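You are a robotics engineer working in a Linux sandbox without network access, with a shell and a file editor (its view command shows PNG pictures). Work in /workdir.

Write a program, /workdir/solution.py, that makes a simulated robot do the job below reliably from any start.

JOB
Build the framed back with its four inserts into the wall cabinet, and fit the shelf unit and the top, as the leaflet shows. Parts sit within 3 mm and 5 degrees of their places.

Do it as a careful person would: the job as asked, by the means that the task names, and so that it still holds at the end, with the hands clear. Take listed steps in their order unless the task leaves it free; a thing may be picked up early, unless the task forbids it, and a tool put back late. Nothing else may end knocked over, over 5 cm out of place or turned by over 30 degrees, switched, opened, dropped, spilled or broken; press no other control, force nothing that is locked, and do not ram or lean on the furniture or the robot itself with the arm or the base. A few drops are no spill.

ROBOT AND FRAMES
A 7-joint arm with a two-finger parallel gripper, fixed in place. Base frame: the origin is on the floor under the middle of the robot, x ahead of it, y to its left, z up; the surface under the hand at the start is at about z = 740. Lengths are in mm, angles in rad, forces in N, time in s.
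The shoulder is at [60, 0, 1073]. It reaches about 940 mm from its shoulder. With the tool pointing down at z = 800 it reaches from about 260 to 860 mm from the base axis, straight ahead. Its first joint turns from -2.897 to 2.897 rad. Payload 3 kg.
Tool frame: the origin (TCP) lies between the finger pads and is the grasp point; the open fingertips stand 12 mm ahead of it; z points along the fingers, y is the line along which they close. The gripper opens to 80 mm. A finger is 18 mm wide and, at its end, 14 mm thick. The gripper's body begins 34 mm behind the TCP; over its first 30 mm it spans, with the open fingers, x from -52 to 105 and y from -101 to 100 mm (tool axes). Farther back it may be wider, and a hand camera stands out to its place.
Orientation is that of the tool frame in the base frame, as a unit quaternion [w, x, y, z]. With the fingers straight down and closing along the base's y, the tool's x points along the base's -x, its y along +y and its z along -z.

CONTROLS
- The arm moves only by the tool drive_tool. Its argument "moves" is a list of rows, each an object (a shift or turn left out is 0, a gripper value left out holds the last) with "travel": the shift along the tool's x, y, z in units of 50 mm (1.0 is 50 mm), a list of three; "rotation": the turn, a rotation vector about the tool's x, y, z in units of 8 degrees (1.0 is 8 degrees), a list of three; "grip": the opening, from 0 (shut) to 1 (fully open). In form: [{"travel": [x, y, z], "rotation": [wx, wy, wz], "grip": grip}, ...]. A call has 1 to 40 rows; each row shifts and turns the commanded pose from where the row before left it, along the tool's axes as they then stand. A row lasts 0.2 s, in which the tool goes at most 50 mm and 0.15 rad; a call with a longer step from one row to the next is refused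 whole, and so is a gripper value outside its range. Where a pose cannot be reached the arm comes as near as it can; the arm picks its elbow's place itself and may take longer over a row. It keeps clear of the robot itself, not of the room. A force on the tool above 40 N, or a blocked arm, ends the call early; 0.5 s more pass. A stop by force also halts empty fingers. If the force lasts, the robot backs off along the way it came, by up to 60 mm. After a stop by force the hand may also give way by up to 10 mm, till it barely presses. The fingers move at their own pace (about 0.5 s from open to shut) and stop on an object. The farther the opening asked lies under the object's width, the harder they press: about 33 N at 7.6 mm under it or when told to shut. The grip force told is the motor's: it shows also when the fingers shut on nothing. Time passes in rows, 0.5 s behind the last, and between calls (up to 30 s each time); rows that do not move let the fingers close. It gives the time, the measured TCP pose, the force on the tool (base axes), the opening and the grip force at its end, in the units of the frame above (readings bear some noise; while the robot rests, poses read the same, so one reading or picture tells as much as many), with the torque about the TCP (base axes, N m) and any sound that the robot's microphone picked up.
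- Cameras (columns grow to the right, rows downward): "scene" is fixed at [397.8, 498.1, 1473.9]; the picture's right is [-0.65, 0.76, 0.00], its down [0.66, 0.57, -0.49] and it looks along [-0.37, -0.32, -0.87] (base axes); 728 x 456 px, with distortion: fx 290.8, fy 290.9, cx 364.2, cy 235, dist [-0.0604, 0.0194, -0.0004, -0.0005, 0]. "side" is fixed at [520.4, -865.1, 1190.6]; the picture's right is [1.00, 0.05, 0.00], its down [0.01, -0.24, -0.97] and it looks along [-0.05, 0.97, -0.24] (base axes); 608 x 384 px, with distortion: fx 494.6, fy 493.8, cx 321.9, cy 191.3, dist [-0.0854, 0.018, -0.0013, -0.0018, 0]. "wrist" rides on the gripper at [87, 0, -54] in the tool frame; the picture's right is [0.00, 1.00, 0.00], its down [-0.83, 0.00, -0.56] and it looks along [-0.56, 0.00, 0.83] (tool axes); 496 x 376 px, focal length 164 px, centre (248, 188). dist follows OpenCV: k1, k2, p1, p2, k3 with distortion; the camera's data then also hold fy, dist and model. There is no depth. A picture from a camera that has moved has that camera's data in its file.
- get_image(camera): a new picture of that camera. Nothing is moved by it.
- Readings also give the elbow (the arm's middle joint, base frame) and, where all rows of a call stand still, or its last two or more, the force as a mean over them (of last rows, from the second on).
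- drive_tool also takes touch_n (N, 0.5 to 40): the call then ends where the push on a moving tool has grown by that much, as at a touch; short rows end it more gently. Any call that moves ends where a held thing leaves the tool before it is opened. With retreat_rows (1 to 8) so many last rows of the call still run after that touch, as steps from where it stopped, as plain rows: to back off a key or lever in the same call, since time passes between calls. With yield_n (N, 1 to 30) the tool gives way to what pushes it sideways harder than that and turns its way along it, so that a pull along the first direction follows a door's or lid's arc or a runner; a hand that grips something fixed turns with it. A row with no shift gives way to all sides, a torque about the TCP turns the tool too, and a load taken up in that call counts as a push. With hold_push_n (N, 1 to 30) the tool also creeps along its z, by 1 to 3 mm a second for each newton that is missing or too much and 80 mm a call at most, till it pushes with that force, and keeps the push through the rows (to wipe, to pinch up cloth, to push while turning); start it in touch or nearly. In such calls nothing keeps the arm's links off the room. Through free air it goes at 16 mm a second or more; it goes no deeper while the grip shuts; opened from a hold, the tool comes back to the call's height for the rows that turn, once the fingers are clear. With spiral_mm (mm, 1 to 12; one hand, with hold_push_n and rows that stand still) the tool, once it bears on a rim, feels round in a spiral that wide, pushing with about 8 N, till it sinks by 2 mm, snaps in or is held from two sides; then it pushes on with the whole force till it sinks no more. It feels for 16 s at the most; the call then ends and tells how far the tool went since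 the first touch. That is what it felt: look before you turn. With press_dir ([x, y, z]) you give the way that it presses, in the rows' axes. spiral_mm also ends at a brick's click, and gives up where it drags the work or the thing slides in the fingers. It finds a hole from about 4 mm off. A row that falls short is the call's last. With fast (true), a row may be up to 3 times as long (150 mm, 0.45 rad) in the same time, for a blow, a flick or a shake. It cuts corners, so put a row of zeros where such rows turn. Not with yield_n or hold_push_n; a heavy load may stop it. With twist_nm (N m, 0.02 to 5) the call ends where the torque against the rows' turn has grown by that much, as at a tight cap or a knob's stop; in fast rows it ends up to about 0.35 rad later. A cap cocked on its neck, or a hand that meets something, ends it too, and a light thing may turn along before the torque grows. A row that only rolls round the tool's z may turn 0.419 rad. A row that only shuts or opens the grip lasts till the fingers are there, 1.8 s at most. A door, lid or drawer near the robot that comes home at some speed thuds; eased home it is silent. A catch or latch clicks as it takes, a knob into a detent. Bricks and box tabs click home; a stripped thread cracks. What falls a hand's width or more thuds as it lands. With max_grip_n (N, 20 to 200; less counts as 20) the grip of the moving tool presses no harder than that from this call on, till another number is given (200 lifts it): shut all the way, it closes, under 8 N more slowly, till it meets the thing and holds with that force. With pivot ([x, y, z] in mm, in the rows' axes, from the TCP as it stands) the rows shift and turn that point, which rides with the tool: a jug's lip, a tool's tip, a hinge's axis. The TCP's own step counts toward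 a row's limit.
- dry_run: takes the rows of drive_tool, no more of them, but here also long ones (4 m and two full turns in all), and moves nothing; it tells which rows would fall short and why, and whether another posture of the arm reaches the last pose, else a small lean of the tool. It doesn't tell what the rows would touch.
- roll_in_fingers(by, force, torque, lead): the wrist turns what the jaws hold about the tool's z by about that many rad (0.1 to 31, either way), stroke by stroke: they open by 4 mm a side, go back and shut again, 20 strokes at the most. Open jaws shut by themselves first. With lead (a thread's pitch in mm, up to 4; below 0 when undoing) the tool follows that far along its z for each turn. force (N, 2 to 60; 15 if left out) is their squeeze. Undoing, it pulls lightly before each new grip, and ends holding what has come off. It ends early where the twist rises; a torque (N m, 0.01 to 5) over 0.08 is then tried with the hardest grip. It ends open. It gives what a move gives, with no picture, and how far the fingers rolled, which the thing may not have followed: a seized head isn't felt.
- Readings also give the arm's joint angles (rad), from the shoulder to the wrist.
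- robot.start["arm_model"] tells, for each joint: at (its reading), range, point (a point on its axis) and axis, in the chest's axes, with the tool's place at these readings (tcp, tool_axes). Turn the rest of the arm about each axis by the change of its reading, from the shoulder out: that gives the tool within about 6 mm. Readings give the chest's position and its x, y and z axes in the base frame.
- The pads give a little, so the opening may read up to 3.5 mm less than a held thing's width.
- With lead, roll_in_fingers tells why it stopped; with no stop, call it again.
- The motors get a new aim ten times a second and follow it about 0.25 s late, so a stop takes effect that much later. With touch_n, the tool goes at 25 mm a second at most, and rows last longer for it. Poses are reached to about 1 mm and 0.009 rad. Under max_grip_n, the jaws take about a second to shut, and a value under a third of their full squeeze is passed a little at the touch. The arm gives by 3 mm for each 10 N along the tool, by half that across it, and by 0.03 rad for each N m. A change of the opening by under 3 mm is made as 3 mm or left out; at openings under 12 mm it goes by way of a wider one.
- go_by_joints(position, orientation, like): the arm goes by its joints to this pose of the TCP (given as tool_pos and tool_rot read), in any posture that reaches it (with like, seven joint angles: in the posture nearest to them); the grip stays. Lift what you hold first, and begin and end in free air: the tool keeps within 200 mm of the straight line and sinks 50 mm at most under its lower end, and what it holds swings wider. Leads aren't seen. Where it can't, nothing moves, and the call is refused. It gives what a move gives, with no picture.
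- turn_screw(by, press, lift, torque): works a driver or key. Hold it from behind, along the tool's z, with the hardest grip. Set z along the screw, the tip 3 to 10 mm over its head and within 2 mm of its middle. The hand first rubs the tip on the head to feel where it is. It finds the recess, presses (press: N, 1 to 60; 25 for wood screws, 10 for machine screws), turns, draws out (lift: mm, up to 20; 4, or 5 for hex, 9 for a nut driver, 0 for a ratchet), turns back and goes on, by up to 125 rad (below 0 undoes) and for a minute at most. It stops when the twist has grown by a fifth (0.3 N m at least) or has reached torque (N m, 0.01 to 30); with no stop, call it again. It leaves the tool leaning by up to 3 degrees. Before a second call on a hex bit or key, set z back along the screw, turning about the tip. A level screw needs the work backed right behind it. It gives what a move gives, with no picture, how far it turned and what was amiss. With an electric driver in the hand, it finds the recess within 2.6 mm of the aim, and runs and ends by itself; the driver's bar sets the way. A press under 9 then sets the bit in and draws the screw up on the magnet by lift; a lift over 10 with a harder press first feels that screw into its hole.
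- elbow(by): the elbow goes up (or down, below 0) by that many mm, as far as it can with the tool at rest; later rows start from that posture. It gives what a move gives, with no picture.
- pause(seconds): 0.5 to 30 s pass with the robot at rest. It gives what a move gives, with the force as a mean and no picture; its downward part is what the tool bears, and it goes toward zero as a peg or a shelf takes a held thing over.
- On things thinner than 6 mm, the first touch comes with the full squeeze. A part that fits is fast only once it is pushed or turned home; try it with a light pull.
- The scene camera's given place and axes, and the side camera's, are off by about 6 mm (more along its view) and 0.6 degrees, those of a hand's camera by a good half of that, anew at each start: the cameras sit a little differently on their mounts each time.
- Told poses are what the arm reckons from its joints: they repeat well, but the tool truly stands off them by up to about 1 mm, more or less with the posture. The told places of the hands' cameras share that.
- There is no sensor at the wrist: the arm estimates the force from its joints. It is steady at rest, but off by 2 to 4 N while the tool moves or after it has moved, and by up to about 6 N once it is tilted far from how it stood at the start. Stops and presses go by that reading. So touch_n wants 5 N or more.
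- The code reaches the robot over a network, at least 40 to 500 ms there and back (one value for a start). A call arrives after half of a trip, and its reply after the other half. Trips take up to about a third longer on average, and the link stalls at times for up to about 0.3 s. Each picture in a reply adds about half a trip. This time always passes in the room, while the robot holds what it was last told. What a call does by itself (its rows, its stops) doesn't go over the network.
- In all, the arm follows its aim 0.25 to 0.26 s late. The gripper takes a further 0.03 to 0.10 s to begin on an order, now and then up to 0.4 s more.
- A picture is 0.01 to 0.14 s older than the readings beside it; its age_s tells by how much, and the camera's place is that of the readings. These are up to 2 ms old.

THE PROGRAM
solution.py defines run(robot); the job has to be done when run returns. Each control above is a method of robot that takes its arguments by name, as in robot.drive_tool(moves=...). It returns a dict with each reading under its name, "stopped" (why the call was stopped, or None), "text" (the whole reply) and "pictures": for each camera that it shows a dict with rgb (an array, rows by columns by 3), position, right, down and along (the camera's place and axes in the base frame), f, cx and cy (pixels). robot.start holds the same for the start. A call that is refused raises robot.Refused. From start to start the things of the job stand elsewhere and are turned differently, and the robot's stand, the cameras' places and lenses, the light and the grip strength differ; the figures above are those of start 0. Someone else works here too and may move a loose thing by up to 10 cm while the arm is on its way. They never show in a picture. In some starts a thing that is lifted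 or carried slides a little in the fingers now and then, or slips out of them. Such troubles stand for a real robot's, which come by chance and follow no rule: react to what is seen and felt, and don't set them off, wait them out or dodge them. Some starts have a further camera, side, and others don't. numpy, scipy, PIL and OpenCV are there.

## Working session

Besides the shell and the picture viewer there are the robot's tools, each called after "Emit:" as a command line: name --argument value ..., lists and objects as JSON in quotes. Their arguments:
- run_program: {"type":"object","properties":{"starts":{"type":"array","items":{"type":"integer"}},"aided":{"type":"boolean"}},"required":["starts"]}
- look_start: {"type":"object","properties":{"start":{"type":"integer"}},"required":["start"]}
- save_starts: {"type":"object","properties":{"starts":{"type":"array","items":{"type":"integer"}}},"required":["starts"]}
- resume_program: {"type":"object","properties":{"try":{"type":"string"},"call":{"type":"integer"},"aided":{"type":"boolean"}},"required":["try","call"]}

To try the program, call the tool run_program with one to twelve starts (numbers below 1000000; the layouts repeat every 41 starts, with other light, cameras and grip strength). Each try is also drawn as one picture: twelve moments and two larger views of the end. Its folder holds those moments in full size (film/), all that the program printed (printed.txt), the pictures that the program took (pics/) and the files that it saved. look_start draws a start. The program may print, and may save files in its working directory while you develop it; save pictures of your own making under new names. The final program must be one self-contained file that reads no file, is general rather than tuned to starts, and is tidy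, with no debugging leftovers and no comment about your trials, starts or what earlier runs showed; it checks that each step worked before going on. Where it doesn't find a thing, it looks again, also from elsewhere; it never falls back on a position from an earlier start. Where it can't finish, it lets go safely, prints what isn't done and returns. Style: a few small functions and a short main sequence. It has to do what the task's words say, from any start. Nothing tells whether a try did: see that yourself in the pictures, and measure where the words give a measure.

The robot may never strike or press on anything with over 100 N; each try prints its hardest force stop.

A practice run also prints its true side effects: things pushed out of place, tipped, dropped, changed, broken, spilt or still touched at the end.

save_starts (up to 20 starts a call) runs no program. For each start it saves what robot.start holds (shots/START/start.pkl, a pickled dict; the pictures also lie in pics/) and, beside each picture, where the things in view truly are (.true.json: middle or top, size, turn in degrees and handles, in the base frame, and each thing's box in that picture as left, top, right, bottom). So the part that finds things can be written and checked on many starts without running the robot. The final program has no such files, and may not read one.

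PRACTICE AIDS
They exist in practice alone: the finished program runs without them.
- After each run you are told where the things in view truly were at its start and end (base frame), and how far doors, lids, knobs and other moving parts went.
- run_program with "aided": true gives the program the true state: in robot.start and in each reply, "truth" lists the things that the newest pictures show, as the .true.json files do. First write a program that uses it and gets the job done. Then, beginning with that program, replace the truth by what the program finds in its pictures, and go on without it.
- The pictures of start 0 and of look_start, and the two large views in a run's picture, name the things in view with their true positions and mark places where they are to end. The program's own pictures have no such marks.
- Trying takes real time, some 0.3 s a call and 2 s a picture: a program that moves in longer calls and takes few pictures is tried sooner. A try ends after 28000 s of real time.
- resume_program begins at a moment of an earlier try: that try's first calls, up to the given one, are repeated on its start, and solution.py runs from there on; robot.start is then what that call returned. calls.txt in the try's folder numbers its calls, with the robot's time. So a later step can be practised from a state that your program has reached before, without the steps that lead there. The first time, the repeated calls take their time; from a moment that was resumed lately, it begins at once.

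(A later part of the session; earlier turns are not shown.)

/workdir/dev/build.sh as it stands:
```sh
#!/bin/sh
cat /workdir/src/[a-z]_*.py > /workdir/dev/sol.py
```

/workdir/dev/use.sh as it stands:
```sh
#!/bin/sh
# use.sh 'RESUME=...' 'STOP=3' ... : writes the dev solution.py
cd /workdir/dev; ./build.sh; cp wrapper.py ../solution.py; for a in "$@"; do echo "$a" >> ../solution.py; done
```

```bash
cd /workdir && cat src/g_placing.py; cat dev/wrapper.py
```

```text
# ---------------------------------------------------------------- fitting in

BACK = -46                          # the middle plane of the framed back, in the carcass's frame
FRAME = [(BOTTOM_RAIL, [pose(0, BACK, 7)]),
         (STILE, [pose(-132, BACK, 26, rz=180), pose(132, BACK, 26)])]
FILLING = [(MUNTIN, [pose(0, BACK, 26)]),
           (INSERT, [pose(-65.5, BACK, 31), pose(65.5, BACK, 31)]),
           (MID_RAIL, [pose(0, BACK, 95)]),
           (SHELF, [pose(67, 6.2, 10)]),
           (MUNTIN, [pose(0, BACK, 112)]),
           (INSERT, [pose(-65.5, BACK, 117), pose(65.5, BACK, 117)]),
           (TOP_RAIL, [pose(0, BACK, 181)]),
           (TOP, [pose(0, 0, 205)])]
STAYED, PUSHED = (0.6, 0.6, 0.4, 0.01, 0.01, 0.15), (3, 3, 0.6, 0.01, 0.01, 1)      # how far off the carcass may be
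NUDGES = ((0, 0), (0, -0.9), (0, 0.7), (1, -0.3)), ((0, 0), (-1, 0.4), (0, -1.5), (2.5, -0.3), (-2.5, 0))


def refit(thing, view, scene, tight, loose, frame=None, margin=0.04):
    """Fit a thing that has probably stayed put; the loose fit counts only where it is better by a margin."""
    moved, others = Thing(thing.shape, thing.pose), without(thing, scene)
    before = thing.pose  # dev
    score, moved_score = fit(thing, [view], others, tight, frame), fit(moved, [view], others, loose, frame)
    F = pose(*thing.middle) if frame is None else frame  # dev
    print("   fit %s %.2f" % (thing.name, score), offset(F, thing.pose @ inv(before) @ F), "%.2f" % moved_score, offset(F, moved.pose @ inv(before) @ F))
    if moved_score > score + margin:
        thing.pose = moved.pose
    return max(score, moved_score)


def edge_on(load):
    """Whether a load is held by its faces, so that the camera lies in its plane."""
    return abs(load.place[1, 1]) > 0.9


def sagged(load, view, scene):
    """The pose of a load that may have slid or pivoted far in the fingers, if the view shows it clearly."""
    pads, best = view.tool @ pose(z=5), (0.7, load.pose)
    for z, turn in itertools.product((2, -5, -12), range(-42, 43, 7)):
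        twin = Thing(load.shape, raised(pads, z) @ pose(ry=turn) @ inv(pads) @ load.pose)
        score = [fit(twin, [view], scene, (0.5, 0.5, 3 * share, 2 * share, 3 * share, 0.5), pads) for share in (1, 0.4)][-1]
        if score > best[0] and in_sight(twin, [view], scene):
            best = score, twin.pose
    print("   sagged %.2f" % best[0], offset(pads, best[1] @ inv(load.pose) @ pads))
    return best[1]


def track_load(load, view, scene):
    """Bring the load's place in the hand up to date."""
    pads, near, score = load.pose @ pose(*inv(load.place)[:3, 3]), gap(load, scene[0]) < 5, 1
    if load.shape in FLAT and edge_on(load):
        before = load.place  # dev
        fit(load, [view], scene, (0.01, 0.5, 0.01, 0.3, 0.01, 0.3), pads)
        print("   held", offset(before, load.place))
    elif load.shape in RAILS and edge_on(load):
        margin = 0.12 if near else 0.04         # the grooves' edges look like the rail's own
        score = refit(load, view, scene, (0.01, 0.5, 0.2, 0.3, 0.1, 0.3), (0.01, 0.5, 5, 0.3, 2.5, 0.3), pads, margin)
    else:
        score = refit(load, view, scene, (0.7, 0.7, 0.7, 0.7, 0.7, 0.3), (1.5, 1.5, 5, 3, 3, 0.5), pose(*pads[:3, 3]))
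    if score < 0.6 and not near:
        load.pose = sagged(load, view, scene)


def observe(arm, seat, scene, *earlier, slide=0, pivot=0, proof=0.12):
    """Take a picture and update the load and what its seat is in; a flat load may have slid or pivoted by so much."""
    view, base, screens = arm.look(), seat.carrier, scene + [arm.load]
    if pivot and arm.load.shape in FLAT and edge_on(arm.load):
        track_load(arm.load, view, scene)
        arm.load.place = slipped(arm.load, [*earlier, view], scene, slide, pivot, proof)
    track_load(arm.load, view, scene)
    view.as_expected = True
    if base and not in_cabinet(seat):
        fit(base, [view], screens, STAYED, carried=riders(base, scene))
    elif base and seat.shape is not TOP and in_sight(base, [view], screens):
        view.as_expected = refit(base, view, screens, STAYED, PUSHED) > 0.35
    return view


def glimpsed(carcass, view, scene):
    """Whether a view past the held top shows the carcass by the parts in it. It is too poor to tell a slight shift."""
    known = carcass.pose
    there = fit(carcass, [view], scene, (1.2, 1.2, 0.6, 0.01, 0.01, 0.3), carried=riders(carcass, scene)) > 0.42
    print("   glimpse", there, offset(known, carcass.pose))
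    if not there or norm(offset(known, carcass.pose)[:2]) < 2.5:
        carcass.pose = known
    return there


def origin(seat):
    """The frame at a seat that has the axes of what the seat is in."""
    return (seat.carrier.pose if seat.carrier else np.eye(4)) @ pose(*seat.place[:3, 3])


def misplaced(part, seat):
    """How far a part is off a seat."""
    return offset(origin(seat), part.pose @ inv(seat.pose) @ origin(seat))


def at(z, x=0, y=0, rx=0, ry=0, rz=0):
    """A point on the way in, as an offset from the seat."""
    return np.array([x, y, z, rx, ry, rz], float)


def gate(height, to, x=0, y=0):
    """A leg past a narrow place at a height, with two halts before it for the arm to settle."""
    return [at(z, x, y) for z in (height + 7, height + 4, to)]


def legs(seat):
    """The way into a seat, as lists of points; the first leg only leads to the start."""
    shape, out, stiles = seat.shape, np.sign(seat.place[0, 3]), 181 - seat.place[2, 3]
    if not in_cabinet(seat):
        return [[at(26)], gate(11, -3)]
    if shape in (BOTTOM_RAIL, TOP_RAIL):    # in from behind, one end first
        return [[at(15, -2, -22, rz=3)], [at(15, -2, -10, rz=3), at(15, 1.5, -10, rz=3), at(15, 1.5, -4), at(15, 0.5, 0.5)],
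                [at(14), at(2 + 4 * (shape is TOP_RAIL))], [at(-3)]]
    if shape is STILE:                      # into the groove, then along it to the mortise
        return [[at(26, -3 * out)], gate(11, 7, -3 * out), [at(7, out), at(-3, out / 2)]]
    if shape is MID_RAIL:
        return [[at(106, -2.5, -4.7, -30, 3)], [at(55)], gate(11, -3)]
    if shape is INSERT and stiles > 100:    # into the stile's groove, then outward past the muntin's tenon
        return [[at(167, -2 * out)], gate(150, 145, -2 * out), [at(90, out)] + gate(75, 70, out), [at(59, out)], gate(6, -3)]
    if shape is INSERT:
        return [[at(92, out / 2)], gate(75, 70, out / 2), [at(59, out / 2)], gate(6, -3)]
    if shape is SHELF:
        return [[at(24, -4)], gate(4, -3)]
    return [[at(26)], gate(11 if shape is MUNTIN else 8, -3)]


def waypoint(seat, point):
    """A part's pose at a point of its way in. The back can tip backward, so its parts keep a little to the front."""
    return origin(seat) @ pose(*point + at(0, y=0.15 * (seat.place[1, 3] == BACK))) @ inv(origin(seat)) @ seat.pose


def height_left(load, seat):
    """How far the highest point of the load's lower side is above its seat."""
    corners = list(itertools.product(*np.c_[load.shape.low, load.shape.high]))
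    now, seated = (apply(inv(origin(seat)) @ thing.pose, corners)[:, 2] for thing in (load, seat))
    return (now - seated)[seated < seated.min() + 1].max()


def jiggle(arm, seat):
    """Work the load to and fro under a light push."""
    shifts = [(0, 0), (0, -1.4), (1.8, -0.5), (0, 1), (-1.8, -0.5), (0, -1.4), (0, 0.8), (0, 0)]
    arm.slide(*[pose(*origin(seat)[:3, :3] @ (x, y, -2)) @ arm.aim for x, y in shifts], step=1.5)


def follow(arm, leg, nudge, seat):
    """Take the load along a leg of its way in, up to where it meets something; returns how far it falls short."""
    for point in leg:
        for attempt in range(2):
            stopped = steer(arm, waypoint(seat, point + nudge), touch_n=8)
            height = misplaced(arm.load, seat)[2]
            print("   at", point + nudge, misplaced(arm.load, seat), "STOP" if stopped else "")
            if not stopped or height < point[2] + 2:
                break
            if height < 1.3 or height > 13 or attempt:
                return height - leg[-1][2]
            jiggle(arm, seat)
    return height - leg[-1][2]


def get_through(arm, leg, nudges, seat, scene):
    """Follow a leg to its end; where the load is held up, back off and try a little to the side."""
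    goal = leg[-1][2]
    narrow = goal > 0 and seat.shape in FLAT
    for nudge in nudges:
        short = follow(arm, leg, at(0, *nudge), seat)
        shaken = seat.shape is INSERT and (narrow and short > 0.7 or not in_cabinet(seat))
        observe(arm, seat, scene, slide=0.5, pivot=7 * shaken, proof=0.07)
        left = max(height_left(arm.load, seat), goal + 1)
        print("   end", misplaced(arm.load, seat), "left %.1f" % height_left(arm.load, seat))
        if left < max(0, goal) + 2.3 and not (narrow and short > 1.05):
            return True
        print("   RETRY")
        inward = -misplaced(arm.load, seat)[0] * np.sign(seat.place[0, 3])
        if seat.shape is STILE and goal < 0 and inward > 3.5:       # its upper end has pushed the wall away
            print("! leaning", inward)
            arm.load.place = arm.load.place @ pose(ry=np.degrees(inward / 150))
        arm.slide(raised(arm.aim, 8))
        ahead = [point for point in leg if point[2] < left]
        leg = gate(left, 0, *ahead[0][:2])[:2] + ahead
    return False


def thread(arm, seat, scene):
    """Work the middle rail between the stiles: one end first, and leaning so that its tenons' corners find the grooves."""
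    for y in (0, -1.2, 0.8, -2.4):
        for z, x, tilt in ((106, -2.5, 3), (90.3, -2.5, 3), (90.3, 1.3, 3), (84.3, 1.3, 0), (75, 0.3, 0)):
            steer(arm, waypoint(seat, at(z, x, y - 4.7, -30, tilt)), touch_n=6)
        landed = misplaced(arm.load, seat)[2]
        for point in (at(-0.3, 0, -3.2, -30), at(-1.5, 0, -2, -30), at(-6.5, 0, 0.6), at(-8.5, 0, 0.2)):
            steer(arm, waypoint(seat, point + at(landed, 0, y)), touch_n=12)
        observe(arm, seat, scene)
        print("   thread %.1f" % landed, misplaced(arm.load, seat), "left %.1f" % height_left(arm.load, seat))
        if height_left(arm.load, seat) < 76.5:
            return True
        print("   RETRY")
        arm.slide(raised(arm.aim, 25), step=8)
    return False


def approach(arm, seat, start, scene, shaken):
    """Bring the load to the start of its way in, measuring it and the carcass as it comes down.

    A load that has been held up has probably pivoted in the fingers. The top would hide the carcass, so it comes down before it.
    """
    height = max(40, 240 - seat.place[2, 3] - start[2]) if in_cabinet(seat) else 25
    for _ in range(3):
        grasp = inv(arm.load.place)
        joints = descent(seat.pose @ grasp, height + 20, arm, scene, waypoint(seat, start) @ grasp)
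        aside = solve(pose(*130 * scene[0].pose[:3, 1]) @ link_poses(joints)[-1], joints)
        peeking = seat.shape is TOP and in_cabinet(seat) and aside is not None
        travel(arm, aside if peeking else joints, scene)
        view = arm.look()
        arm.slide(raised(arm.aim, -20))
        view = observe(arm, seat, scene, view, slide=26, pivot=30 if shaken else 12, proof=-1 if shaken else 0.12)
        if glimpsed(scene[0], view, scene + [arm.load]) if peeking else view.as_expected:
            arm.lag[:] = 0
            arm.slide(*[waypoint(seat, start + at(z)) @ inv(arm.load.place) for z in (height, 12)], step=25, touch_n=10)
            view = arm.look() if seat.shape in FLAT else view
            arm.slide(raised(arm.aim, -12), touch_n=10)
            return observe(arm, seat, scene, view, slide=14, pivot=5)
        find_again(arm, scene[0], scene)
    raise Trouble("the carcass is not seen from above")


def insert(arm, seat, scene, shaken=False):
    """Take the load into its seat, or else draw it out, measure it anew and try once more; returns whether it is in."""
    (start,), *way = legs(seat)
    for again, nudges in enumerate(NUDGES):
        if again:
            print("! withdraw")
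            arm.slide(raised(arm.aim, max(0, BENCH + (250 if in_cabinet(seat) else 60) - arm.load.pose[2, 3])), step=15)
        approach(arm, seat, start, scene, shaken or again)
        threaded = seat.shape is not MID_RAIL or not in_cabinet(seat) or thread(arm, seat, scene)
        if threaded and all(get_through(arm, leg, nudges, seat, scene) for leg in way):
            return True
    return False


def redness(part, view, scene):
    """How red most of a flat part's face is, as far as a view shows it."""
    x, z = np.meshgrid(*[np.linspace(-0.6, 0.6, 8)] * 2)
    y = np.full_like(x, 1.1 * np.sign(apply(inv(part.pose), view.camera[:3, 3])[1]))
    grid = apply(part.pose, part.shape.middle + np.dstack([x, y, z]) * (part.shape.high - part.shape.middle))
    level, weight = view.brightness(grid, red=True)
    seen = (weight.ravel() > 0) & view.unhidden(grid.reshape(-1, 3), scene)
    return np.percentile(level.ravel()[seen], 20) if seen.any() else np.nan


def inspect(arm, part, scene):
    """Look at the cabinet from before or behind, from up to four places; returns whether a part is seen in its seat."""
    carcass, choices = scene[0], []
    for heading, pitch in itertools.product((-90, -60, -120, 90, 60, 120)[:3 if part.shape is SHELF else 6], (-30, -10)):
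        tool = carcass.pose @ pose(part.place[0, 3] / 2, BACK, 270, rz=heading) @ pose(x=-90, ry=pitch) @ DOWN
        cost, joints = reach(tool, 0, arm.opening, scene)
        if joints is not None:
            choices.append((cost + (pitch + 30) / 5 + abs(abs(heading) - 90) / 15 + abs(joints - arm.joints).max(), joints))
    for _, joints in sorted(choices, key=lambda choice: choice[0])[:4]:
        with contextlib.suppress(Unreachable):
            travel(arm, joints, scene)
            view, known = arm.look(), carcass.pose
            fit(carcass, [view], scene, (3, 3, 1, 0.01, 0.01, 0.7))
            twin = Thing(part.shape, part.pose)
            score = fit(twin, [view], without(part, scene), (0.6, 0.6, 0.6, 0.3, 0.3, 0.2))
            print("   seen %.2f" % score, misplaced(twin, part), offset(known, carcass.pose))
            there = score > 0.33
            if part.shape is INSERT:
                there = redness(part, view, scene) > redness(first(STILE, scene), view, scene) + 0.15
            miss, carcass.pose = norm(twin.middle - part.middle), known
            if there and miss < 3:
                return True
    return False


def put_back(arm, scene):
    """Come down with the load to its rack, to where it was taken from or near there, and let go."""
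    arm.slide(raised(arm.aim, max(0, BENCH + 250 - arm.load.pose[2, 3])), step=15)
    home, shape, way = arm.home, arm.load.shape, lie(arm.home.pose)
    seats = slots(shape, (pose(), pose(rz=180))[:1 + (shape in SYMMETRIC)], scene) if shape in FLAT and not way else []
    seats += [home, *itertools.islice(spots(home, LIES[way], scene), 0 if home.carrier or seats else 60)]
    for limit, seat in itertools.product((12, 99), seats):
        if reach(seat.pose @ inv(arm.load.place), 90, arm.opening, scene, limit)[1] is not None:
            if not insert(arm, seat, scene, shaken=True):
                arm.slide(raised(arm.aim, -20), step=5, touch_n=8)
            return release(arm, seat, scene)
    raise Trouble(f"there is no place to put the {arm.load.name} down")


def remeasure(arm, tool, scene):
    """Measure the carcass with an empty hand, from above a pose of the tool."""
    travel(arm, descent(tool, BENCH + 290 - tool[2, 3], arm, scene), scene)
    refit(scene[0], arm.look(), scene, STAYED, PUSHED)


def recover(arm, scene):
    """Find the part that has slipped out of the fingers: at its old place or under the hand."""
    part, arm.load = arm.load, None
    print("! dropped", part.name, "at", part.middle, "home", arm.home.middle)
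    if norm((part.middle - arm.home.middle)[:2]) < 60:
        part.place, part.carrier = arm.home.place, arm.home.carrier
    else:
        part.place, part.carrier = raised(part.pose, BENCH - part.middle[2]), None       # sunk, as a mere guess
    scene.append(part)
    arm.slide(raised(arm.pose, 60))
    find_again(arm, part, scene)


def deliver(arm, seat, scene):
    """Leave the load in a seat and return True, or else put it back."""
    with contextlib.suppress(Unreachable):
        if insert(arm, seat, scene):
            release(arm, seat, scene)
            return True
    print("! put back")
    tool = arm.aim
    put_back(arm, scene)
    if in_cabinet(seat):
        remeasure(arm, tool, scene)
    return False


def install(arm, shape, seats, scene):
    """Put a part of a shape into one of the seats. A fallen one is stood up first; one that does not go in is taken anew."""
    for _ in range(10):
        try:
            seat = fetch(arm, shape, seats, scene)
            part = arm.load
            if deliver(arm, seat, scene) and in_cabinet(seat):
                if inspect(arm, part, scene):
                    return
                raise Trouble(f"the {part.name} is not seen in its place")
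            print("! stood up", part.name, lie(part.pose))
        except Dropped:
            recover(arm, scene)
    raise Trouble(f"the {NAMES[shape]} does not go in")


import sys; sys.path.insert(0,'/workdir/dev')
import rec, sol, numpy as np, os
RESUME=None      # state file
STOP=99          # number of parts after which to end
DROPS=lambda start: {}   # step -> 'low' or 'swing': practice drops
GYM=None         # start -> [(part name, kind)]: drop and recover parts without building
class Stop(BaseException): pass
giving=sol.give_up
def give_up(arm,scene,trouble):
    import traceback
    if not isinstance(trouble,sol.Trouble): traceback.print_exception(trouble,file=sys.stdout); print('! CRASH')
    giving(arm,scene,trouble)
sol.give_up=give_up
def mix(start,n=3):
    d=np.random.default_rng(start+7); return {int(k):'low' if d.random()<.55 else 'route' for k in d.choice(13,n,replace=False)}
def main(robot):
    install,survey,fetch,state=sol.install,sol.survey,sol.fetch,[]
    start=int(os.getcwd().split('start')[-1]); drops=DROPS(start); dice=np.random.default_rng(start)
    def logged(arm,shape,seats,scene):
        n=len(sol.riders(scene[0],scene))
        rec.save(robot,arm,scene)
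        if n>=(STOP(start) if callable(STOP) else STOP): raise Stop
        print('STEP',n,sol.NAMES[shape]); install(arm,shape,seats,scene)
    def begin(arm,scene):
        state[:]=arm,scene
        if RESUME: scene[:]=rec.restore(arm,RESUME)[0]; arm.aim=arm.pose
        else: survey(arm,scene)
    def clumsy(arm,shape,seats,scene):
        seat=fetch(arm,shape,seats,scene); kind=drops.pop(len(sol.riders(scene[0],scene)),None)
        if GYM:
            if not only: only.append(arm.load)
            elif sol.in_cabinet(seat): sol.put_back(arm,scene); raise Stop
        if kind=='route':
            def let_go():
                del arm.swing,arm.look; print('! practice drop route')
                load,arm.load=arm.load,None; arm.grip(min(80,arm.opening+25)); arm.grip(0); arm.load=load; raise sol.Dropped()
            def swing(q):
                if dice.random()<0.55:
                    sol.Arm.swing(arm,arm.joints+(q-arm.joints)*dice.uniform(0.15,1)); let_go()
                sol.Arm.swing(arm,q)
            arm.swing,arm.look=swing,let_go
        elif kind:
            print('! practice drop',kind)
            if kind=='low': arm.slide(sol.pose(*arm.aim[:3,0]*dice.uniform(-14,14))@sol.raised(arm.aim,dice.uniform(-30,0))@sol.pose(rx=dice.uniform(-2,2)),step=10)
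            elif kind=='high': arm.slide(sol.pose(*arm.aim[:3,0]*dice.uniform(-12,12))@sol.raised(arm.aim,dice.uniform(-20,130)),step=30)
            elif kind=='lay':
                S=[s for s in sol.itertools.islice(sol.spots(arm.home,np.eye(4),scene),400) if min(sol.gap(s,t,60) for t in scene)>45]; dice.shuffle(S)
                for s in S:
                    tool=sol.raised(s.pose,10)@sol.pose(rx=dice.choice([-1,1])*(33 if shape in sol.RAILS else 14))@sol.inv(arm.load.place); q=sol.reach(tool,100,45,scene,6)[1]
                    if q is not None: sol.travel(arm,q,scene); arm.slide(tool,step=20); break
                load,arm.load=arm.load,None; arm.grip(45); arm.slide(sol.raised(arm.aim,80)); arm.grip(0); arm.load=load; raise sol.Dropped()
            else:
                way=(seat.middle-arm.load.middle)*dice.uniform(0.1,0.45); arm.slide(sol.raised(arm.aim,130),step=30)
                arm.slide(sol.pose(way[0],way[1])@sol.raised(arm.aim,0)@sol.pose(rx=dice.uniform(-6,6)),step=30)
            load,arm.load=arm.load,None; arm.grip(min(80,max(40,arm.opening+25))); arm.grip(0); arm.load=load; raise sol.Dropped()
        return seat
    only=[]; choose=sol.choose_part; build=sol.build
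    def chosen(shape,seats,scene):
        if not only: return choose(shape,seats,scene)
        p=only[0]; return p,sol.choose_hold(p,seats,sol.without(p,scene),15)
    def gym(arm,steps,scene):
        for n,(name,kind) in enumerate(GYM(start)):
            shape,places=next(s for s in sol.FRAME+sol.FILLING if sol.NAMES[s[0]].startswith(name)); only.clear(); drops[0]=kind
            rec.save(robot,arm,scene); print('STEP',n,name)
            try: install(arm,shape,sol.open_seats(shape,places,scene),scene)
            except Stop: print('! OK',name)
            except sol.Trouble as t:
                print('! FAIL',name,t); rec.save(robot,arm,scene)
                if arm.load: sol.release(arm,sol.Thing(arm.load.shape,arm.load.pose),scene)
        raise Stop
    if GYM: sol.choose_part,sol.build=chosen,gym
    sol.install,sol.survey,sol.fetch=logged,begin,clumsy
    try: sol.run(robot); rec.save(robot,*state); print('! end')
    except Stop: print('! stopped')
    finally: sol.install,sol.survey,sol.fetch,sol.choose_part,sol.build=install,survey,fetch,choose,build
def run(robot): rec.wrap(main,robot)
```

```bash
cd /workdir && cp -r src bak/src_run054 && dev/use.sh && python -m pyflakes dev/sol.py; tail -3 solution.py
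```

```text
    except Stop: print('! stopped')
    finally: sol.install,sol.survey,sol.fetch,sol.choose_part,sol.build=install,survey,fetch,choose,build
def run(robot): rec.wrap(main,robot)
python3.13: No module named pyflakes
```

Emit:
run_program --starts '[535,536,537,538,539,540,541,542,543,544,545,546]'

```text
start 535: the program ran to its end; ended at 1364 s after 866 calls; force stops 0; side effects: none; picture: runs/054_start535/film.png
truly, at the start (base frame, mm): 
truly, at the end (base frame, mm): wall cabinet carcass middle [537.0, 399.0, 847.0], turned -48.0 degrees; long rail middle [504.0, 368.0, 762.0], turned 132.0 degrees; long rail middle [503.0, 368.0, 936.0], turned -48.0 degrees; tenoned rail middle [504.0, 368.0, 849.0], turned -47.0 degrees; long stile middle [414.0, 465.0, 849.0], turned 133.0 degrees; short muntin middle [503.0, 368.0, 892.0], turned -49.0 degrees; long stile middle [593.0, 270.0, 849.0], turned -50.0 degrees; short muntin middle [504.0, 368.0, 806.0], turned -49.0 degrees; cherry insert middle [548.0, 320.0, 805.0], turned 133.0 degrees; cherry insert middle [459.0, 417.0, 805.0], turned -47.0 degrees; cherry insert middle [460.0, 416.0, 891.0], turned -48.0 degrees; cherry insert middle [547.0, 320.0, 891.0], turned 133.0 degrees; shelf unit middle [587.0, 354.0, 798.0], turned -48.0 degrees; cabinet top board middle [537.0, 398.0, 964.0], turned -48.0 degrees; split insert middle [919.0, 393.0, 742.0], turned -45.0 degrees
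! dropped bottom rail at [485.92 351.77 839.64] home [248.14 478.78 755.64]
! found again bottom rail [  1.7  -50.35  21.64   2.35 125.85 126.17] [-0.  1.  0.]
! measured bottom rail [   3.35  -21.19   21.15   -3.04 -126.23  125.84] [-0. -1. -0.]
! stood up bottom rail 3
! stood up bottom rail 0
! withdraw
! end
real 2146 s, waiting 1741 s, 866 calls

start 536: the program ran to its end; ended at 1066 s after 692 calls; force stops 0; side effects: none; picture: runs/054_start536/film.png
truly, at the start (base frame, mm): 
truly, at the end (base frame, mm): wall cabinet carcass middle [459.0, 243.0, 847.0], turned -50.0 degrees; long rail middle [423.0, 213.0, 762.0], turned -50.0 degrees; long rail middle [423.0, 213.0, 936.0], turned -50.0 degrees; tenoned rail middle [423.0, 214.0, 849.0], turned 130.0 degrees; long stile middle [338.0, 314.0, 849.0], turned 131.0 degrees; short muntin middle [423.0, 214.0, 892.0], turned -51.0 degrees; long stile middle [508.0, 112.0, 849.0], turned -52.0 degrees; short muntin middle [423.0, 213.0, 806.0], turned -50.0 degrees; cherry insert middle [381.0, 264.0, 805.0], turned 130.0 degrees; cherry insert middle [465.0, 164.0, 805.0], turned 130.0 degrees; cherry insert middle [382.0, 263.0, 891.0], turned -50.0 degrees; cherry insert middle [465.0, 164.0, 891.0], turned 130.0 degrees; shelf unit middle [506.0, 195.0, 798.0], turned -50.0 degrees; cabinet top board middle [458.0, 243.0, 964.0], turned -50.0 degrees; split insert middle [849.0, 252.0, 742.0], turned -45.0 degrees
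! end
real 1747 s, waiting 1441 s, 692 calls

start 537: the program ran to its end; ended at 2785 s after 1615 calls; force stops 0; side effects: none; picture: runs/054_start537/film.png
truly, at the start (base frame, mm): 
truly, at the end (base frame, mm): wall cabinet carcass middle [386.0, 486.0, 847.0], turned -45.0 degrees; long rail middle [353.0, 453.0, 762.0], turned -45.0 degrees; long rail middle [353.0, 454.0, 936.0], turned 135.0 degrees; tenoned rail middle [353.0, 454.0, 849.0], turned 135.0 degrees; long stile middle [446.0, 360.0, 849.0], turned -47.0 degrees; short muntin middle [353.0, 454.0, 892.0], turned -44.0 degrees; long stile middle [260.0, 547.0, 849.0], turned 135.0 degrees; short muntin middle [353.0, 454.0, 806.0], turned -45.0 degrees; cherry insert middle [308.0, 500.0, 805.0], turned 135.0 degrees; cherry insert middle [399.0, 408.0, 805.0], turned 135.0 degrees; cherry insert middle [399.0, 408.0, 891.0], turned -45.0 degrees; cherry insert middle [307.0, 500.0, 891.0], turned -45.0 degrees; shelf unit middle [437.0, 442.0, 798.0], turned -46.0 degrees; cabinet top board middle [385.0, 486.0, 964.0], turned -45.0 degrees
86.81  60.82] [ 0.06  1.   -0.04]
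! dropped insert at [620.89 291.06 884.14] home [660.8  265.22 762.61]
! found again insert [-61.7   -8.73   4.11  -9.29 -48.56   4.4 ] [0.15 0.99 0.04]
! measured insert [-61.04  -7.94   3.76  -8.79 -49.16   5.39] [0.16 0.99 0.03]
! stood up insert 3
! found again insert [  0.84  -6.93   0.33   0.12  -0.16 172.27] [-0.99 -0.14  0.  ]
! measured insert [ -0.43  -7.02  69.57 179.56 -11.61   0.16] [ 0.99 -0.13  0.  ]
! examined [  -0.92   -2.02   -0.15    0.04  -13.98 -179.35] [ 1.7   3.01 -0.56]
! stood up insert 0
! end
real 3289 s, waiting 2677 s, 1615 calls

start 538: the program ran to its end; ended at 1125 s after 707 calls; force stops 0; side effects: none; picture: runs/054_start538/film.png
truly, at the start (base frame, mm): 
truly, at the end (base frame, mm): wall cabinet carcass middle [334.0, 410.0, 847.0], turned 137.0 degrees; long rail middle [365.0, 444.0, 762.0], turned 137.0 degrees; long rail middle [365.0, 444.0, 936.0], turned -43.0 degrees; tenoned rail middle [365.0, 444.0, 849.0], turned 137.0 degrees; long stile middle [462.0, 354.0, 849.0], turned -42.0 degrees; short muntin middle [366.0, 444.0, 892.0], turned 137.0 degrees; long stile middle [269.0, 534.0, 849.0], turned 137.0 degrees; short muntin middle [365.0, 444.0, 806.0], turned 137.0 degrees; cherry insert middle [414.0, 399.0, 891.0], turned 137.0 degrees; cherry insert middle [318.0, 488.0, 891.0], turned -43.0 degrees; cherry insert middle [413.0, 399.0, 805.0], turned 137.0 degrees; cherry insert middle [318.0, 488.0, 805.0], turned 137.0 degrees; shelf unit middle [280.0, 451.0, 798.0], turned 137.0 degrees; cabinet top board middle [334.0, 410.0, 964.0], turned 137.0 degrees
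! end
real 1823 s, waiting 1457 s, 707 calls

start 539: the program ran to its end; ended at 1146 s after 708 calls; force stops 0; side effects: none; picture: runs/054_start539/film.png
truly, at the start (base frame, mm): 
truly, at the end (base frame, mm): wall cabinet carcass middle [431.0, 418.0, 847.0], turned 115.0 degrees; long rail middle [473.0, 438.0, 762.0], turned -65.0 degrees; long rail middle [472.0, 438.0, 936.0], turned -65.0 degrees; tenoned rail middle [473.0, 438.0, 849.0], turned -65.0 degrees; long stile middle [529.0, 318.0, 849.0], turned -64.0 degrees; short muntin middle [473.0, 438.0, 892.0], turned -66.0 degrees; long stile middle [416.0, 558.0, 849.0], turned 115.0 degrees; short muntin middle [473.0, 438.0, 806.0], turned 115.0 degrees; cherry insert middle [445.0, 497.0, 805.0], turned -65.0 degrees; cherry insert middle [500.0, 379.0, 805.0], turned 115.0 degrees; cherry insert middle [445.0, 497.0, 891.0], turned -65.0 degrees; cherry insert middle [501.0, 379.0, 891.0], turned 115.0 degrees; shelf unit middle [397.0, 477.0, 798.0], turned 115.0 degrees; cabinet top board middle [430.0, 418.0, 964.0], turned 115.0 degrees
! end
real 1856 s, waiting 1517 s, 708 calls

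start 540: the program ran to its end; ended at 1465 s after 748 calls; force stops 0; side effects: none; picture: runs/054_start540/film.png
truly, at the start (base frame, mm): 
truly, at the end (base frame, mm): wall cabinet carcass middle [469.0, 407.0, 847.0], turned -45.0 degrees; long rail middle [437.0, 375.0, 762.0], turned 135.0 degrees; long rail middle [437.0, 375.0, 936.0], turned -45.0 degrees; tenoned rail middle [437.0, 374.0, 849.0], turned 135.0 degrees; long stile middle [342.0, 468.0, 849.0], turned 136.0 degrees; short muntin middle [437.0, 374.0, 892.0], turned -45.0 degrees; long stile middle [531.0, 282.0, 849.0], turned -45.0 degrees; short muntin middle [437.0, 375.0, 806.0], turned -45.0 degrees; cherry insert middle [390.0, 421.0, 891.0], turned -45.0 degrees; cherry insert middle [483.0, 329.0, 891.0], turned 136.0 degrees; cherry insert middle [390.0, 421.0, 805.0], turned -45.0 degrees; cherry insert middle [483.0, 329.0, 805.0], turned -45.0 degrees; shelf unit middle [520.0, 365.0, 798.0], turned -45.0 degrees; cabinet top board middle [469.0, 407.0, 964.0], turned -45.0 degrees; split insert middle [849.0, 393.0, 742.0], turned -45.0 degrees
! found again top [ 0.31 -7.64  0.45 -0.15 -0.05  0.05] [-0. -0.  1.]
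! end
real 2115 s, waiting 1755 s, 748 calls

start 541: the program ran to its end; ended at 357 s after 177 calls; force stops 0; side effects: none; picture: runs/054_start541/film.png
truly, at the start (base frame, mm): 
truly, at the end (base frame, mm): 
0.1  832.46] home [293.98 487.33 754.64]
! found again bottom rail [ -0.91 -33.47  20.87 -89.77   1.93  -1.95] [-0. -1.  0.]
! measured bottom rail [ -0.88 -32.95  19.84 -87.04   1.88  -2.04] [-0.   -1.    0.05]
! rake bottom rail [381.2  128.97 754.87] [ 0.  0. -1.] [-17.56  31.43   0.  ] False
! rake bottom rail [424.53 108.29 757.9 ] [ 0.31 -0.   -0.95] [-25.34  25.57   0.  ] False
Not done, as the arm finds no free way. Still to fit: bottom rail, stile, stile, muntin, insert, insert, middle rail, shelf unit, muntin, insert, insert, top rail, top.
! end
real 507 s, waiting 307 s, 177 calls

start 542: the program ran to its end; ended at 1873 s after 941 calls; force stops 0; side effects: none; picture: runs/054_start542/film.png
truly, at the start (base frame, mm): 
truly, at the end (base frame, mm): wall cabinet carcass middle [386.0, 358.0, 847.0], turned -38.0 degrees; long rail middle [358.0, 322.0, 762.0], turned 142.0 degrees; long rail middle [358.0, 322.0, 936.0], turned 142.0 degrees; tenoned rail middle [358.0, 322.0, 849.0], turned 142.0 degrees; long stile middle [462.0, 241.0, 849.0], turned -39.0 degrees; short muntin middle [358.0, 323.0, 892.0], turned -38.0 degrees; long stile middle [254.0, 404.0, 849.0], turned 144.0 degrees; short muntin middle [358.0, 322.0, 806.0], turned -38.0 degrees; cherry insert middle [307.0, 363.0, 805.0], turned -38.0 degrees; cherry insert middle [410.0, 282.0, 805.0], turned 142.0 degrees; cherry insert middle [307.0, 363.0, 891.0], turned -38.0 degrees; cherry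 insert middle [410.0, 282.0, 891.0], turned 142.0 degrees; shelf unit middle [442.0, 322.0, 798.0], turned -38.0 degrees; cabinet top board middle [386.0, 358.0, 964.0], turned -38.0 degrees; split insert middle [742.0, 358.0, 742.0], turned -45.0 degrees
.02 -1.   -0.  ]
! stood up stile 0
! dropped stile at [ 269.48  530.24 1068.23] home [118.47 616.49 827.27]
! found again stile [ 133.59 -124.27  110.73   25.25 -101.58  -69.88] [ 0.52  0.86 -0.  ]
! measured stile [ 133.42 -124.36  110.52   24.1  -101.43  -69.21] [ 0.53  0.85 -0.  ]
! rake stile [401.75 576.56 772.27] [-0.31 -0.02 -0.95] [-35.19   7.58   0.  ] False
! found again stile [ 19.92 -16.92 267.98 173.79 -44.3    2.05] [ 0.06 -1.   -0.  ]
! measured stile [ 18.89 -18.5  267.84 172.24 -50.83   2.1 ] [-0.01 -1.    0.  ]
! stood up stile 0
! end
real 2588 s, waiting 2147 s, 941 calls

start 543: the program ran to its end; ended at 1217 s after 717 calls; force stops 0; side effects: none; picture: runs/054_start543/film.png
truly, at the start (base frame, mm): wall cabinet carcass middle [380.0, 365.0, 847.0], turned -50.0 degrees; long rail middle [276.0, 543.0, 755.0], turned 41.0 degrees; long rail middle [189.0, 603.0, 755.0], turned 47.0 degrees; tenoned rail middle [247.0, 585.0, 754.0], turned 40.0 degrees; long stile middle [119.0, 617.0, 828.0], turned 135.0 degrees; short muntin middle [42.0, 540.0, 785.0], turned -45.0 degrees; long stile middle [157.0, 655.0, 828.0], turned -45.0 degrees; short muntin middle [81.0, 578.0, 785.0], turned -45.0 degrees; cherry insert middle [588.0, 204.0, 777.0], turned -45.0 degrees; cherry insert middle [553.0, 168.0, 777.0], turned -45.0 degrees; cherry insert middle [518.0, 133.0, 777.0], turned -45.0 degrees; cherry insert middle [482.0, 98.0, 777.0], turned -45.0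 degrees; shelf unit middle [770.0, 213.0, 788.0], turned -152.0 degrees; cabinet top board middle [560.0, 522.0, 759.0], turned -29.0 degrees
truly, at the end (base frame, mm): wall cabinet carcass middle [379.0, 366.0, 847.0], turned -51.0 degrees; long rail middle [343.0, 337.0, 762.0], turned 129.0 degrees; long rail middle [343.0, 337.0, 936.0], turned 129.0 degrees; tenoned rail middle [343.0, 337.0, 849.0], turned 129.0 degrees; long stile middle [259.0, 439.0, 849.0], turned 130.0 degrees; short muntin middle [343.0, 337.0, 892.0], turned -50.0 degrees; long stile middle [427.0, 235.0, 849.0], turned -52.0 degrees; short muntin middle [343.0, 337.0, 806.0], turned -51.0 degrees; cherry insert middle [302.0, 387.0, 805.0], turned -50.0 degrees; cherry insert middle [385.0, 286.0, 805.0], turned 129.0 degrees; cherry insert middle [302.0, 387.0, 891.0], turned -51.0 degrees; cherry insert middle [385.0, 286.0, 891.0], turned -51.0 degrees; shelf unit middle [426.0, 317.0, 798.0], turned -51.0 degrees; cabinet top board middle [378.0, 366.0, 964.0], turned -51.0 degrees
! end
real 1948 s, waiting 1594 s, 717 calls

start 544: the program ran to its end; ended at 1443 s after 913 calls; force stops 0; side effects: none; picture: runs/054_start544/film.png
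truly, at the start (base frame, mm): wall cabinet carcass middle [354.0, 329.0, 847.0], turned 128.0 degrees; long rail middle [286.0, 578.0, 755.0], turned 42.0 degrees; long rail middle [220.0, 609.0, 755.0], turned 46.0 degrees; tenoned rail middle [253.0, 600.0, 754.0], turned 45.0 degrees; long stile middle [154.0, 652.0, 828.0], turned 135.0 degrees; short muntin middle [78.0, 576.0, 785.0], turned -45.0 degrees; long stile middle [192.0, 690.0, 828.0], turned -45.0 degrees; short muntin middle [116.0, 614.0, 785.0], turned -45.0 degrees; cherry insert middle [624.0, 239.0, 777.0], turned -45.0 degrees; cherry insert middle [588.0, 204.0, 777.0], turned -45.0 degrees; cherry insert middle [553.0, 168.0, 777.0], turned -45.0 degrees; cherry insert middle [518.0, 133.0, 777.0], turned -45.0 degrees; shelf unit middle [796.0, 311.0, 788.0], turned -26.0 degrees; cabinet top board middle [594.0, 480.0, 759.0], turned -116.0 degrees
truly, at the end (base frame, mm): wall cabinet carcass middle [351.0, 334.0, 847.0], turned 129.0 degrees; long rail middle [387.0, 363.0, 762.0], turned -51.0 degrees; long rail middle [386.0, 363.0, 936.0], turned -51.0 degrees; tenoned rail middle [386.0, 364.0, 849.0], turned 129.0 degrees; long stile middle [302.0, 465.0, 849.0], turned 129.0 degrees; short muntin middle [386.0, 364.0, 892.0], turned 129.0 degrees; long stile middle [471.0, 261.0, 849.0], turned -50.0 degrees; short muntin middle [386.0, 364.0, 806.0], turned 129.0 degrees; cherry insert middle [428.0, 313.0, 891.0], turned 129.0 degrees; cherry insert middle [344.0, 414.0, 805.0], turned -51.0 degrees; cherry insert middle [428.0, 312.0, 805.0], turned 129.0 degrees; cherry insert middle [345.0, 414.0, 891.0], turned -50.0 degrees; shelf unit middle [304.0, 382.0, 798.0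], turned 130.0 degrees; cabinet top board middle [350.0, 334.0, 964.0], turned 129.0 degrees
! dropped insert at [623.46 238.38 953.64] home [624.26 238.78 776.55]
! found again insert [  14.18  -18.23   24.27   13.97 -135.2   -97.53] [ 0.08  0.95 -0.3 ]
! measured insert [-4.84 44.65  3.77 71.98 13.77 10.14] [-0.08  0.95  0.29]
! withdraw
! stood up insert 3
! found again insert [ -0.07  -7.96  67.64  10.21 178.51  -0.01] [-0.99  0.12  0.02]
! measured insert [ -0.    -7.35  -0.25   0.04  -0.03 172.8 ] [-0.99 -0.13  0.  ]
! examined [   7.21    0.64    6.1    10.1     0.43 -179.64] [-2.7   2.03  5.88]
! stood up insert 0
! end
real 2180 s, waiting 1750 s, 913 calls

start 545: the program ran to its end; ended at 1107 s after 686 calls; force stops 0; side effects: none; picture: runs/054_start545/film.png
truly, at the start (base frame, mm): 
truly, at the end (base frame, mm): wall cabinet carcass middle [375.0, 348.0, 847.0], turned -40.0 degrees; long rail middle [346.0, 313.0, 762.0], turned 140.0 degrees; long rail middle [345.0, 313.0, 936.0], turned 140.0 degrees; tenoned rail middle [346.0, 313.0, 849.0], turned 140.0 degrees; long stile middle [447.0, 228.0, 849.0], turned -40.0 degrees; short muntin middle [345.0, 313.0, 892.0], turned -40.0 degrees; long stile middle [244.0, 398.0, 849.0], turned 141.0 degrees; short muntin middle [346.0, 313.0, 806.0], turned -40.0 degrees; cherry insert middle [295.0, 355.0, 805.0], turned -40.0 degrees; cherry insert middle [396.0, 271.0, 805.0], turned 140.0 degrees; cherry insert middle [295.0, 355.0, 891.0], turned -40.0 degrees; cherry insert middle [395.0, 272.0, 891.0], turned 140.0 degrees; shelf unit middle [430.0, 310.0, 798.0], turned -40.0 degrees; cabinet top board middle [375.0, 348.0, 964.0], turned -40.0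 degrees; split insert middle [742.0, 358.0, 742.0], turned -45.0 degrees
! end
real 1785 s, waiting 1450 s, 686 calls

start 546: the program ran to its end; ended at 1294 s after 728 calls; force stops 0; side effects: none; picture: runs/054_start546/film.png
truly, at the start (base frame, mm): 
truly, at the end (base frame, mm): wall cabinet carcass middle [587.0, 374.0, 847.0], turned -46.0 degrees; long rail middle [554.0, 342.0, 762.0], turned 134.0 degrees; long rail middle [554.0, 342.0, 936.0], turned -46.0 degrees; tenoned rail middle [554.0, 343.0, 849.0], turned 134.0 degrees; long stile middle [462.0, 437.0, 849.0], turned 136.0 degrees; short muntin middle [554.0, 343.0, 892.0], turned -46.0 degrees; long stile middle [646.0, 247.0, 849.0], turned -48.0 degrees; short muntin middle [554.0, 342.0, 806.0], turned -46.0 degrees; cherry insert middle [509.0, 389.0, 805.0], turned -46.0 degrees; cherry insert middle [600.0, 295.0, 805.0], turned 134.0 degrees; cherry insert middle [509.0, 390.0, 891.0], turned -46.0 degrees; cherry insert middle [599.0, 296.0, 891.0], turned 134.0 degrees; shelf unit middle [638.0, 330.0, 798.0], turned -46.0 degrees; cabinet top board middle [587.0, 374.0, 964.0], turned -46.0 degrees
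! dropped top rail at [378.19 589.89 986.31] home [378.85 590.23 755.51]
! end
real 2063 s, waiting 1713 s, 728 calls
```

```bash
cd /workdir && cat runs/054_start541/log.txt | cut -c1-200 | head -80; cat runs/054_start541/printed.txt | head -20; ls runs/054_start541 runs/054_start541/pics | head -80
```

```text
  #1 drive t=0.8 p=[280.8, 477.1, 1130.2] F=[-1.1, 0.7, -0.5] T=[-0.12, 0.0, -0.07] w=80.1 
  #2 go_by t=3.7 p=[427.0, 204.9, 1130.0] F=[-1.8, 1.5, 0.2] T=[-0.39, 0.03, -0.08] w=80.1 
  #4 picture
  #5 go_by t=7.3 p=[235.4, 381.5, 1130.1] F=[-0.8, -0.8, -0.4] T=[0.1, 0.01, 0.08] w=80.1 
  #7 picture
  #8 go_by t=10.8 p=[23.2, 418.0, 1130.1] F=[-0.7, 0.2, 0.3] T=[-0.01, 0.04, -0.08] w=80.1 
  #10 picture
    carcass 0 0.48 1.24 [383. 293. 845.] [0. 0. 1.]
    carcass 0 0.48 0.85 [383. 293. 845.] [0. 0. 1.]
  #11 go_by t=16.2 p=[383.6, 292.5, 1059.9] F=[-0.4, 0.8, 0.2] T=[-0.2, -0.01, -0.07] w=80.1 
  #13 picture
  #14 go_by t=21.0 p=[383.5, 292.5, 1059.8] F=[-0.6, 0.3, 0.2] T=[-0.17, 0.09, -0.04] w=80.1 
  #16 picture
  #17 go_by t=25.6 p=[383.3, 292.7, 1059.9] F=[-0.5, 0.5, 1.5] T=[-0.08, -0.02, 0.0] w=80.1 
  #19 picture
  #20 go_by t=30.2 p=[383.1, 292.8, 1060.0] F=[-0.5, 1.3, 0.3] T=[-0.31, 0.03, 0.02] w=80.1 
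  #22 picture
  #23 go_by t=34.3 p=[337.6, 571.3, 1140.3] F=[-2.1, 1.0, -0.5] T=[-0.26, 0.03, -0.04] w=80.1 
  #25 picture
  #26 go_by t=39.3 p=[657.3, 219.9, 1140.0] F=[-0.7, 0.9, 0.9] T=[-0.31, 0.14, 0.0] w=80.1 
  #28 picture
    carcass 0 0.3 1.12 [384. 296. 842.] [ 0. -0.  1.]
    carcass 0 0.3 0.74 [384. 296. 842.] [-0. -0.  1.]
    leaflet 0 0.29 1.16 [402. 847. 871.] [ 0.   -0.5   0.87]
    top 0 0.62 1.53 [527. 442. 758.] [-0.  0.  1.]
    shelf unit 0 0.6 1.46 [697. 234. 787.] [ 0. -0.  1.]
    shelf unit 0 0.6 1.21 [697. 234. 787.] [-0. -0.  1.]
    None 0 0.37 1.23 [571. 115. 775.] [ 0. -0.  1.]
    None 0 0.37 1.23 [571. 115. 775.] [-0.  0.  1.]
    None 0 0.37 1.22 [135. 562. 825.] [-0. -0.  1.]
    None 0 0.37 0.96 [135. 562. 825.] [0. 0. 1.]
    split insert 0 0.53 1.46 [778. 322. 741.] [0. 0. 1.]
== state 28
STEP 0 bottom rail
   shift bottom rail 2.5 [ 75.   0. -25.   0. -24.   0.] [0. 0. 0. 0. 0. 0.] [-34.99   0.02   0.39   0.06  -0.05  -0.  ] 0.5
  #29 drive t=72.3 p=[657.1, 219.5, 1140.5] F=[-0.6, 0.2, 0.3] T=[-0.22, 0.19, -0.04] w=17.1 
   travel 40 2 [0, 60]
  #30 go_by t=74.8 p=[612.2, 292.7, 1106.5] F=[-0.2, -0.5, 1.6] T=[-0.18, 0.06, 0.02] w=17.1 
  #31 go_by t=76.8 p=[558.2, 357.4, 1076.0] F=[-0.3, 0.2, 0.2] T=[0.03, 0.05, 0.08] w=17.1 
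  #32 go_by t=78.8 p=[496.3, 410.7, 1048.6] F=[-0.7, -0.4, 1.4] T=[-0.16, 0.0, -0.04] w=17.1 
  #33 go_by t=80.8 p=[430.5, 453.6, 1026.2] F=[0.3, 1.2, -0.3] T=[-0.16, 0.23, -0.17] w=17.1 
  #34 go_by t=82.8 p=[361.2, 485.1, 1007.4] F=[-1.4, 0.6, 1.1] T=[0.07, -0.06, -0.16] w=17.1 
  #35 go_by t=84.9 p=[290.7, 504.8, 994.2] F=[-0.1, -0.4, 0.7] T=[0.06, 0.12, 0.02] w=17.1 
  #36 go_by t=86.8 p=[221.2, 515.9, 984.5] F=[0.6, 0.5, 0.0] T=[0.01, 0.07, -0.02] w=17.1 
  #37 drive t=90.0 p=[221.4, 515.6, 924.4] F=[0.0, 1.6, 1.6] T=[-0.29, 0.28, 0.08] w=17.1 
  #39 picture
   travel 40 2 [60, 140]
  #40 drive t=93.7 p=[221.6, 515.3, 985.2] F=[-0.6, 0.3, 0.1] T=[0.09, 0.03, -0.13] w=17.1 
  #41 go_by t=95.7 p=[236.3, 520.0, 984.5] F=[-0.3, -0.5, -0.3] T=[-0.04, -0.01, -0.11] w=17.1 
  #42 go_by t=97.7 p=[250.5, 522.7, 980.2] F=[-1.0, 1.1, 0.2] T=[-0.14, -0.02, -0.11] w=17.1 
  #43 go_by t=99.7 p=[266.8, 522.6, 976.6] F=[-1.1, 1.6, 0.4] T=[-0.15, -0.01, 0.0] w=17.1 
  #44 go_by t=101.7 p=[282.8, 521.3, 976.1] F=[0.2, 0.8, -0.2] T=[-0.11, 0.09, -0.11] w=17.1 
  #45 go_by t=103.7 p=[301.8, 519.0, 981.5] F=[-0.5, 1.1, 0.6] T=[-0.05, -0.01, -0.19] w=17.1 
  #46 go_by t=105.6 p=[323.7, 514.0, 995.1] F=[0.1, 1.1, 0.1] T=[-0.02, 0.12, -0.18] w=17.1 
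  #47 drive t=112.0 p=[323.8, 514.4, 854.0] F=[0.2, 0.6, -0.6] T=[-0.01, 0.13, -0.01] w=17.1 
  #49 picture
   slid 0 61.3 61.3
   watch [('carcass', 0.85), ('top', 0.91), ('bottom rail', 0.97), ('middle rail', 0.96), ('top rail', 0.98)]
   far fit 0.98 [ 0.07  0.18 -0.33  0.08 -0.02  0.06]
  #50 drive t=117.0 p=[323.7, 513.9, 804.1] F=[-0.6, 0.7, -0.2] T=[-0.03, 0.02, -0.16] w=17.1 
  #52 picture
   near fit 0.93 [ 0.12 -0.04  0.06  0.06 -0.12 -0.03]
  #53 drive t=121.2 p=[323.7, 514.3, 764.4] F=[0.5, 0.8, 0.5] T=[0.03, 0.29, -0.19] w=17.1 
  #54 drive t=122.3 p=[323.2, 514.1, 764.7] F=[0.9, 0.7, -0.1] T=[0.17, 0.14, -0.21] w=11.9 
   gripped 11.9 [-0.48 -0.4  -0.34 -0.01  0.03 -0.01]
  #55 drive t=123.2 p=[323.4, 514.1, 764.7] F=[0.5, 0.5, 0.2] T=[0.16, 0.18, -0.28] w=11.9 
  #56 drive t=125.6 p=[349.3, 537.7, 764.8] F=[-0.6, 0.1, -0.4] T=[0.09, -0.13, -0.16] w=11.9 
  #57 drive t=126.8 p=[349.3, 537.7, 764.9] F=[-0.4, -0.2, -0.4] T=[0.09, -0.06, -0.19] w=17.1 
  #58 drive t=128.5 p=[363.0, 550.2, 806.6] F=[1.1, 0.6, -0.3] T=[0.14, 0.22, -0.16] w=17.1 
  #59 drive t=129.7 p=[362.5, 550.0, 856.3] F=[-0.3, 1.1, -0.5] T=[-0.04, 0.12, -0.34] w=17.1 
   hold bottom rail 11.6 [  25.      0.    -25.     18.82    0.   -179.01] [0. 0. 0. 0. 0. 0.]
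  #60 drive t=132.6 p=[362.6, 550.0, 856.2] F=[0.2, 1.0, -0.2] T=[-0.07, 0.14, -0.29] w=17.1 
   travel 31 2 [0, 0]
  #61 go_by t=134.6 p=[359.6, 503.9, 942.7] F=[0.2, 0.9, -0.3] T=[-0.03, 0.07, -0.28] w=17.1 
  #62 go_by t=136.6 p=[341.3, 435.5, 1004.4] F=[-0.5, 0.8, 0.1] T=[-0.07, 0.07, -0.1] w=17.1 
  #64 picture
   travel 27 2 [0, 140]
  #65 go_by t=140.4 p=[331.0, 463.9, 977.8] F=[0.5, 0.2, -1.0] T=[0.05, 0.24, -0.08] w=17.1 
  #66 go_by t=142.3 p=[312.2, 504.4, 994.9] F=[0.4, 1.2, 0.0] T=[-0.12, 0.27, -0.18] w=17.1 
  #67 drive t=148.7 p=[312.8, 504.5, 854.0] F=[-0.5, 0.6, 0.1] T=[0.01, 0.04, 0.01] w=17.1 
0.1  832.46] home [293.98 487.33 754.64]
! found again bottom rail [ -0.91 -33.47  20.87 -89.77   1.93  -1.95] [-0. -1.  0.]
! measured bottom rail [ -0.88 -32.95  19.84 -87.04   1.88  -2.04] [-0.   -1.    0.05]
! rake bottom rail [381.2  128.97 754.87] [ 0.  0. -1.] [-17.56  31.43   0.  ] False
! rake bottom rail [424.53 108.29 757.9 ] [ 0.31 -0.   -0.95] [-25.34  25.57   0.  ] False
Not done, as the arm finds no free way. Still to fit: bottom rail, stile, stile, muntin, insert, insert, middle rail, shelf unit, muntin, insert, insert, top rail, top.
! end
real 507 s, waiting 307 s, 177 calls

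runs/054_start541:
calls.pkl
calls.txt
film
film.png
log.txt
pics
printed.txt
solution.py
state177.pkl
state28.pkl

runs/054_start541/pics:
000_scene.json
000_scene.png
000_side.json
000_side.png
000_wrist.json
000_wrist.png
004_wrist.json
004_wrist.png
008_wrist.json
008_wrist.png
012_wrist.json
012_wrist.png
016_wrist.json
016_wrist.png
020_wrist.json
020_wrist.png
023_wrist.json
023_wrist.png
027_wrist.json
027_wrist.png
031_wrist.json
031_wrist.png
035_wrist.json
035_wrist.png
050_wrist.json
050_wrist.png
063_wrist.json
063_wrist.png
067_wrist.json
067_wrist.png
081_wrist.json
081_wrist.png
088_wrist.json
088_wrist.png
091_wrist.json
091_wrist.png
103_wrist.json
103_wrist.png
106_wrist.json
106_wrist.png
116_wrist.json
116_wrist.png
120_wrist.json
120_wrist.png
125_wrist.json
125_wrist.png
129_wrist.json
129_wrist.png
136_wrist.json
136_wrist.png
143_wrist.json
143_wrist.png
156_wrist.json
156_wrist.png
161_wrist.json
161_wrist.png
165_wrist.json
165_wrist.png
169_wrist.json
169_wrist.png
183_wrist.json
183_wrist.png
187_wrist.json
187_wrist.png
192_wrist.json
192_wrist.png
198_wrist.json
```

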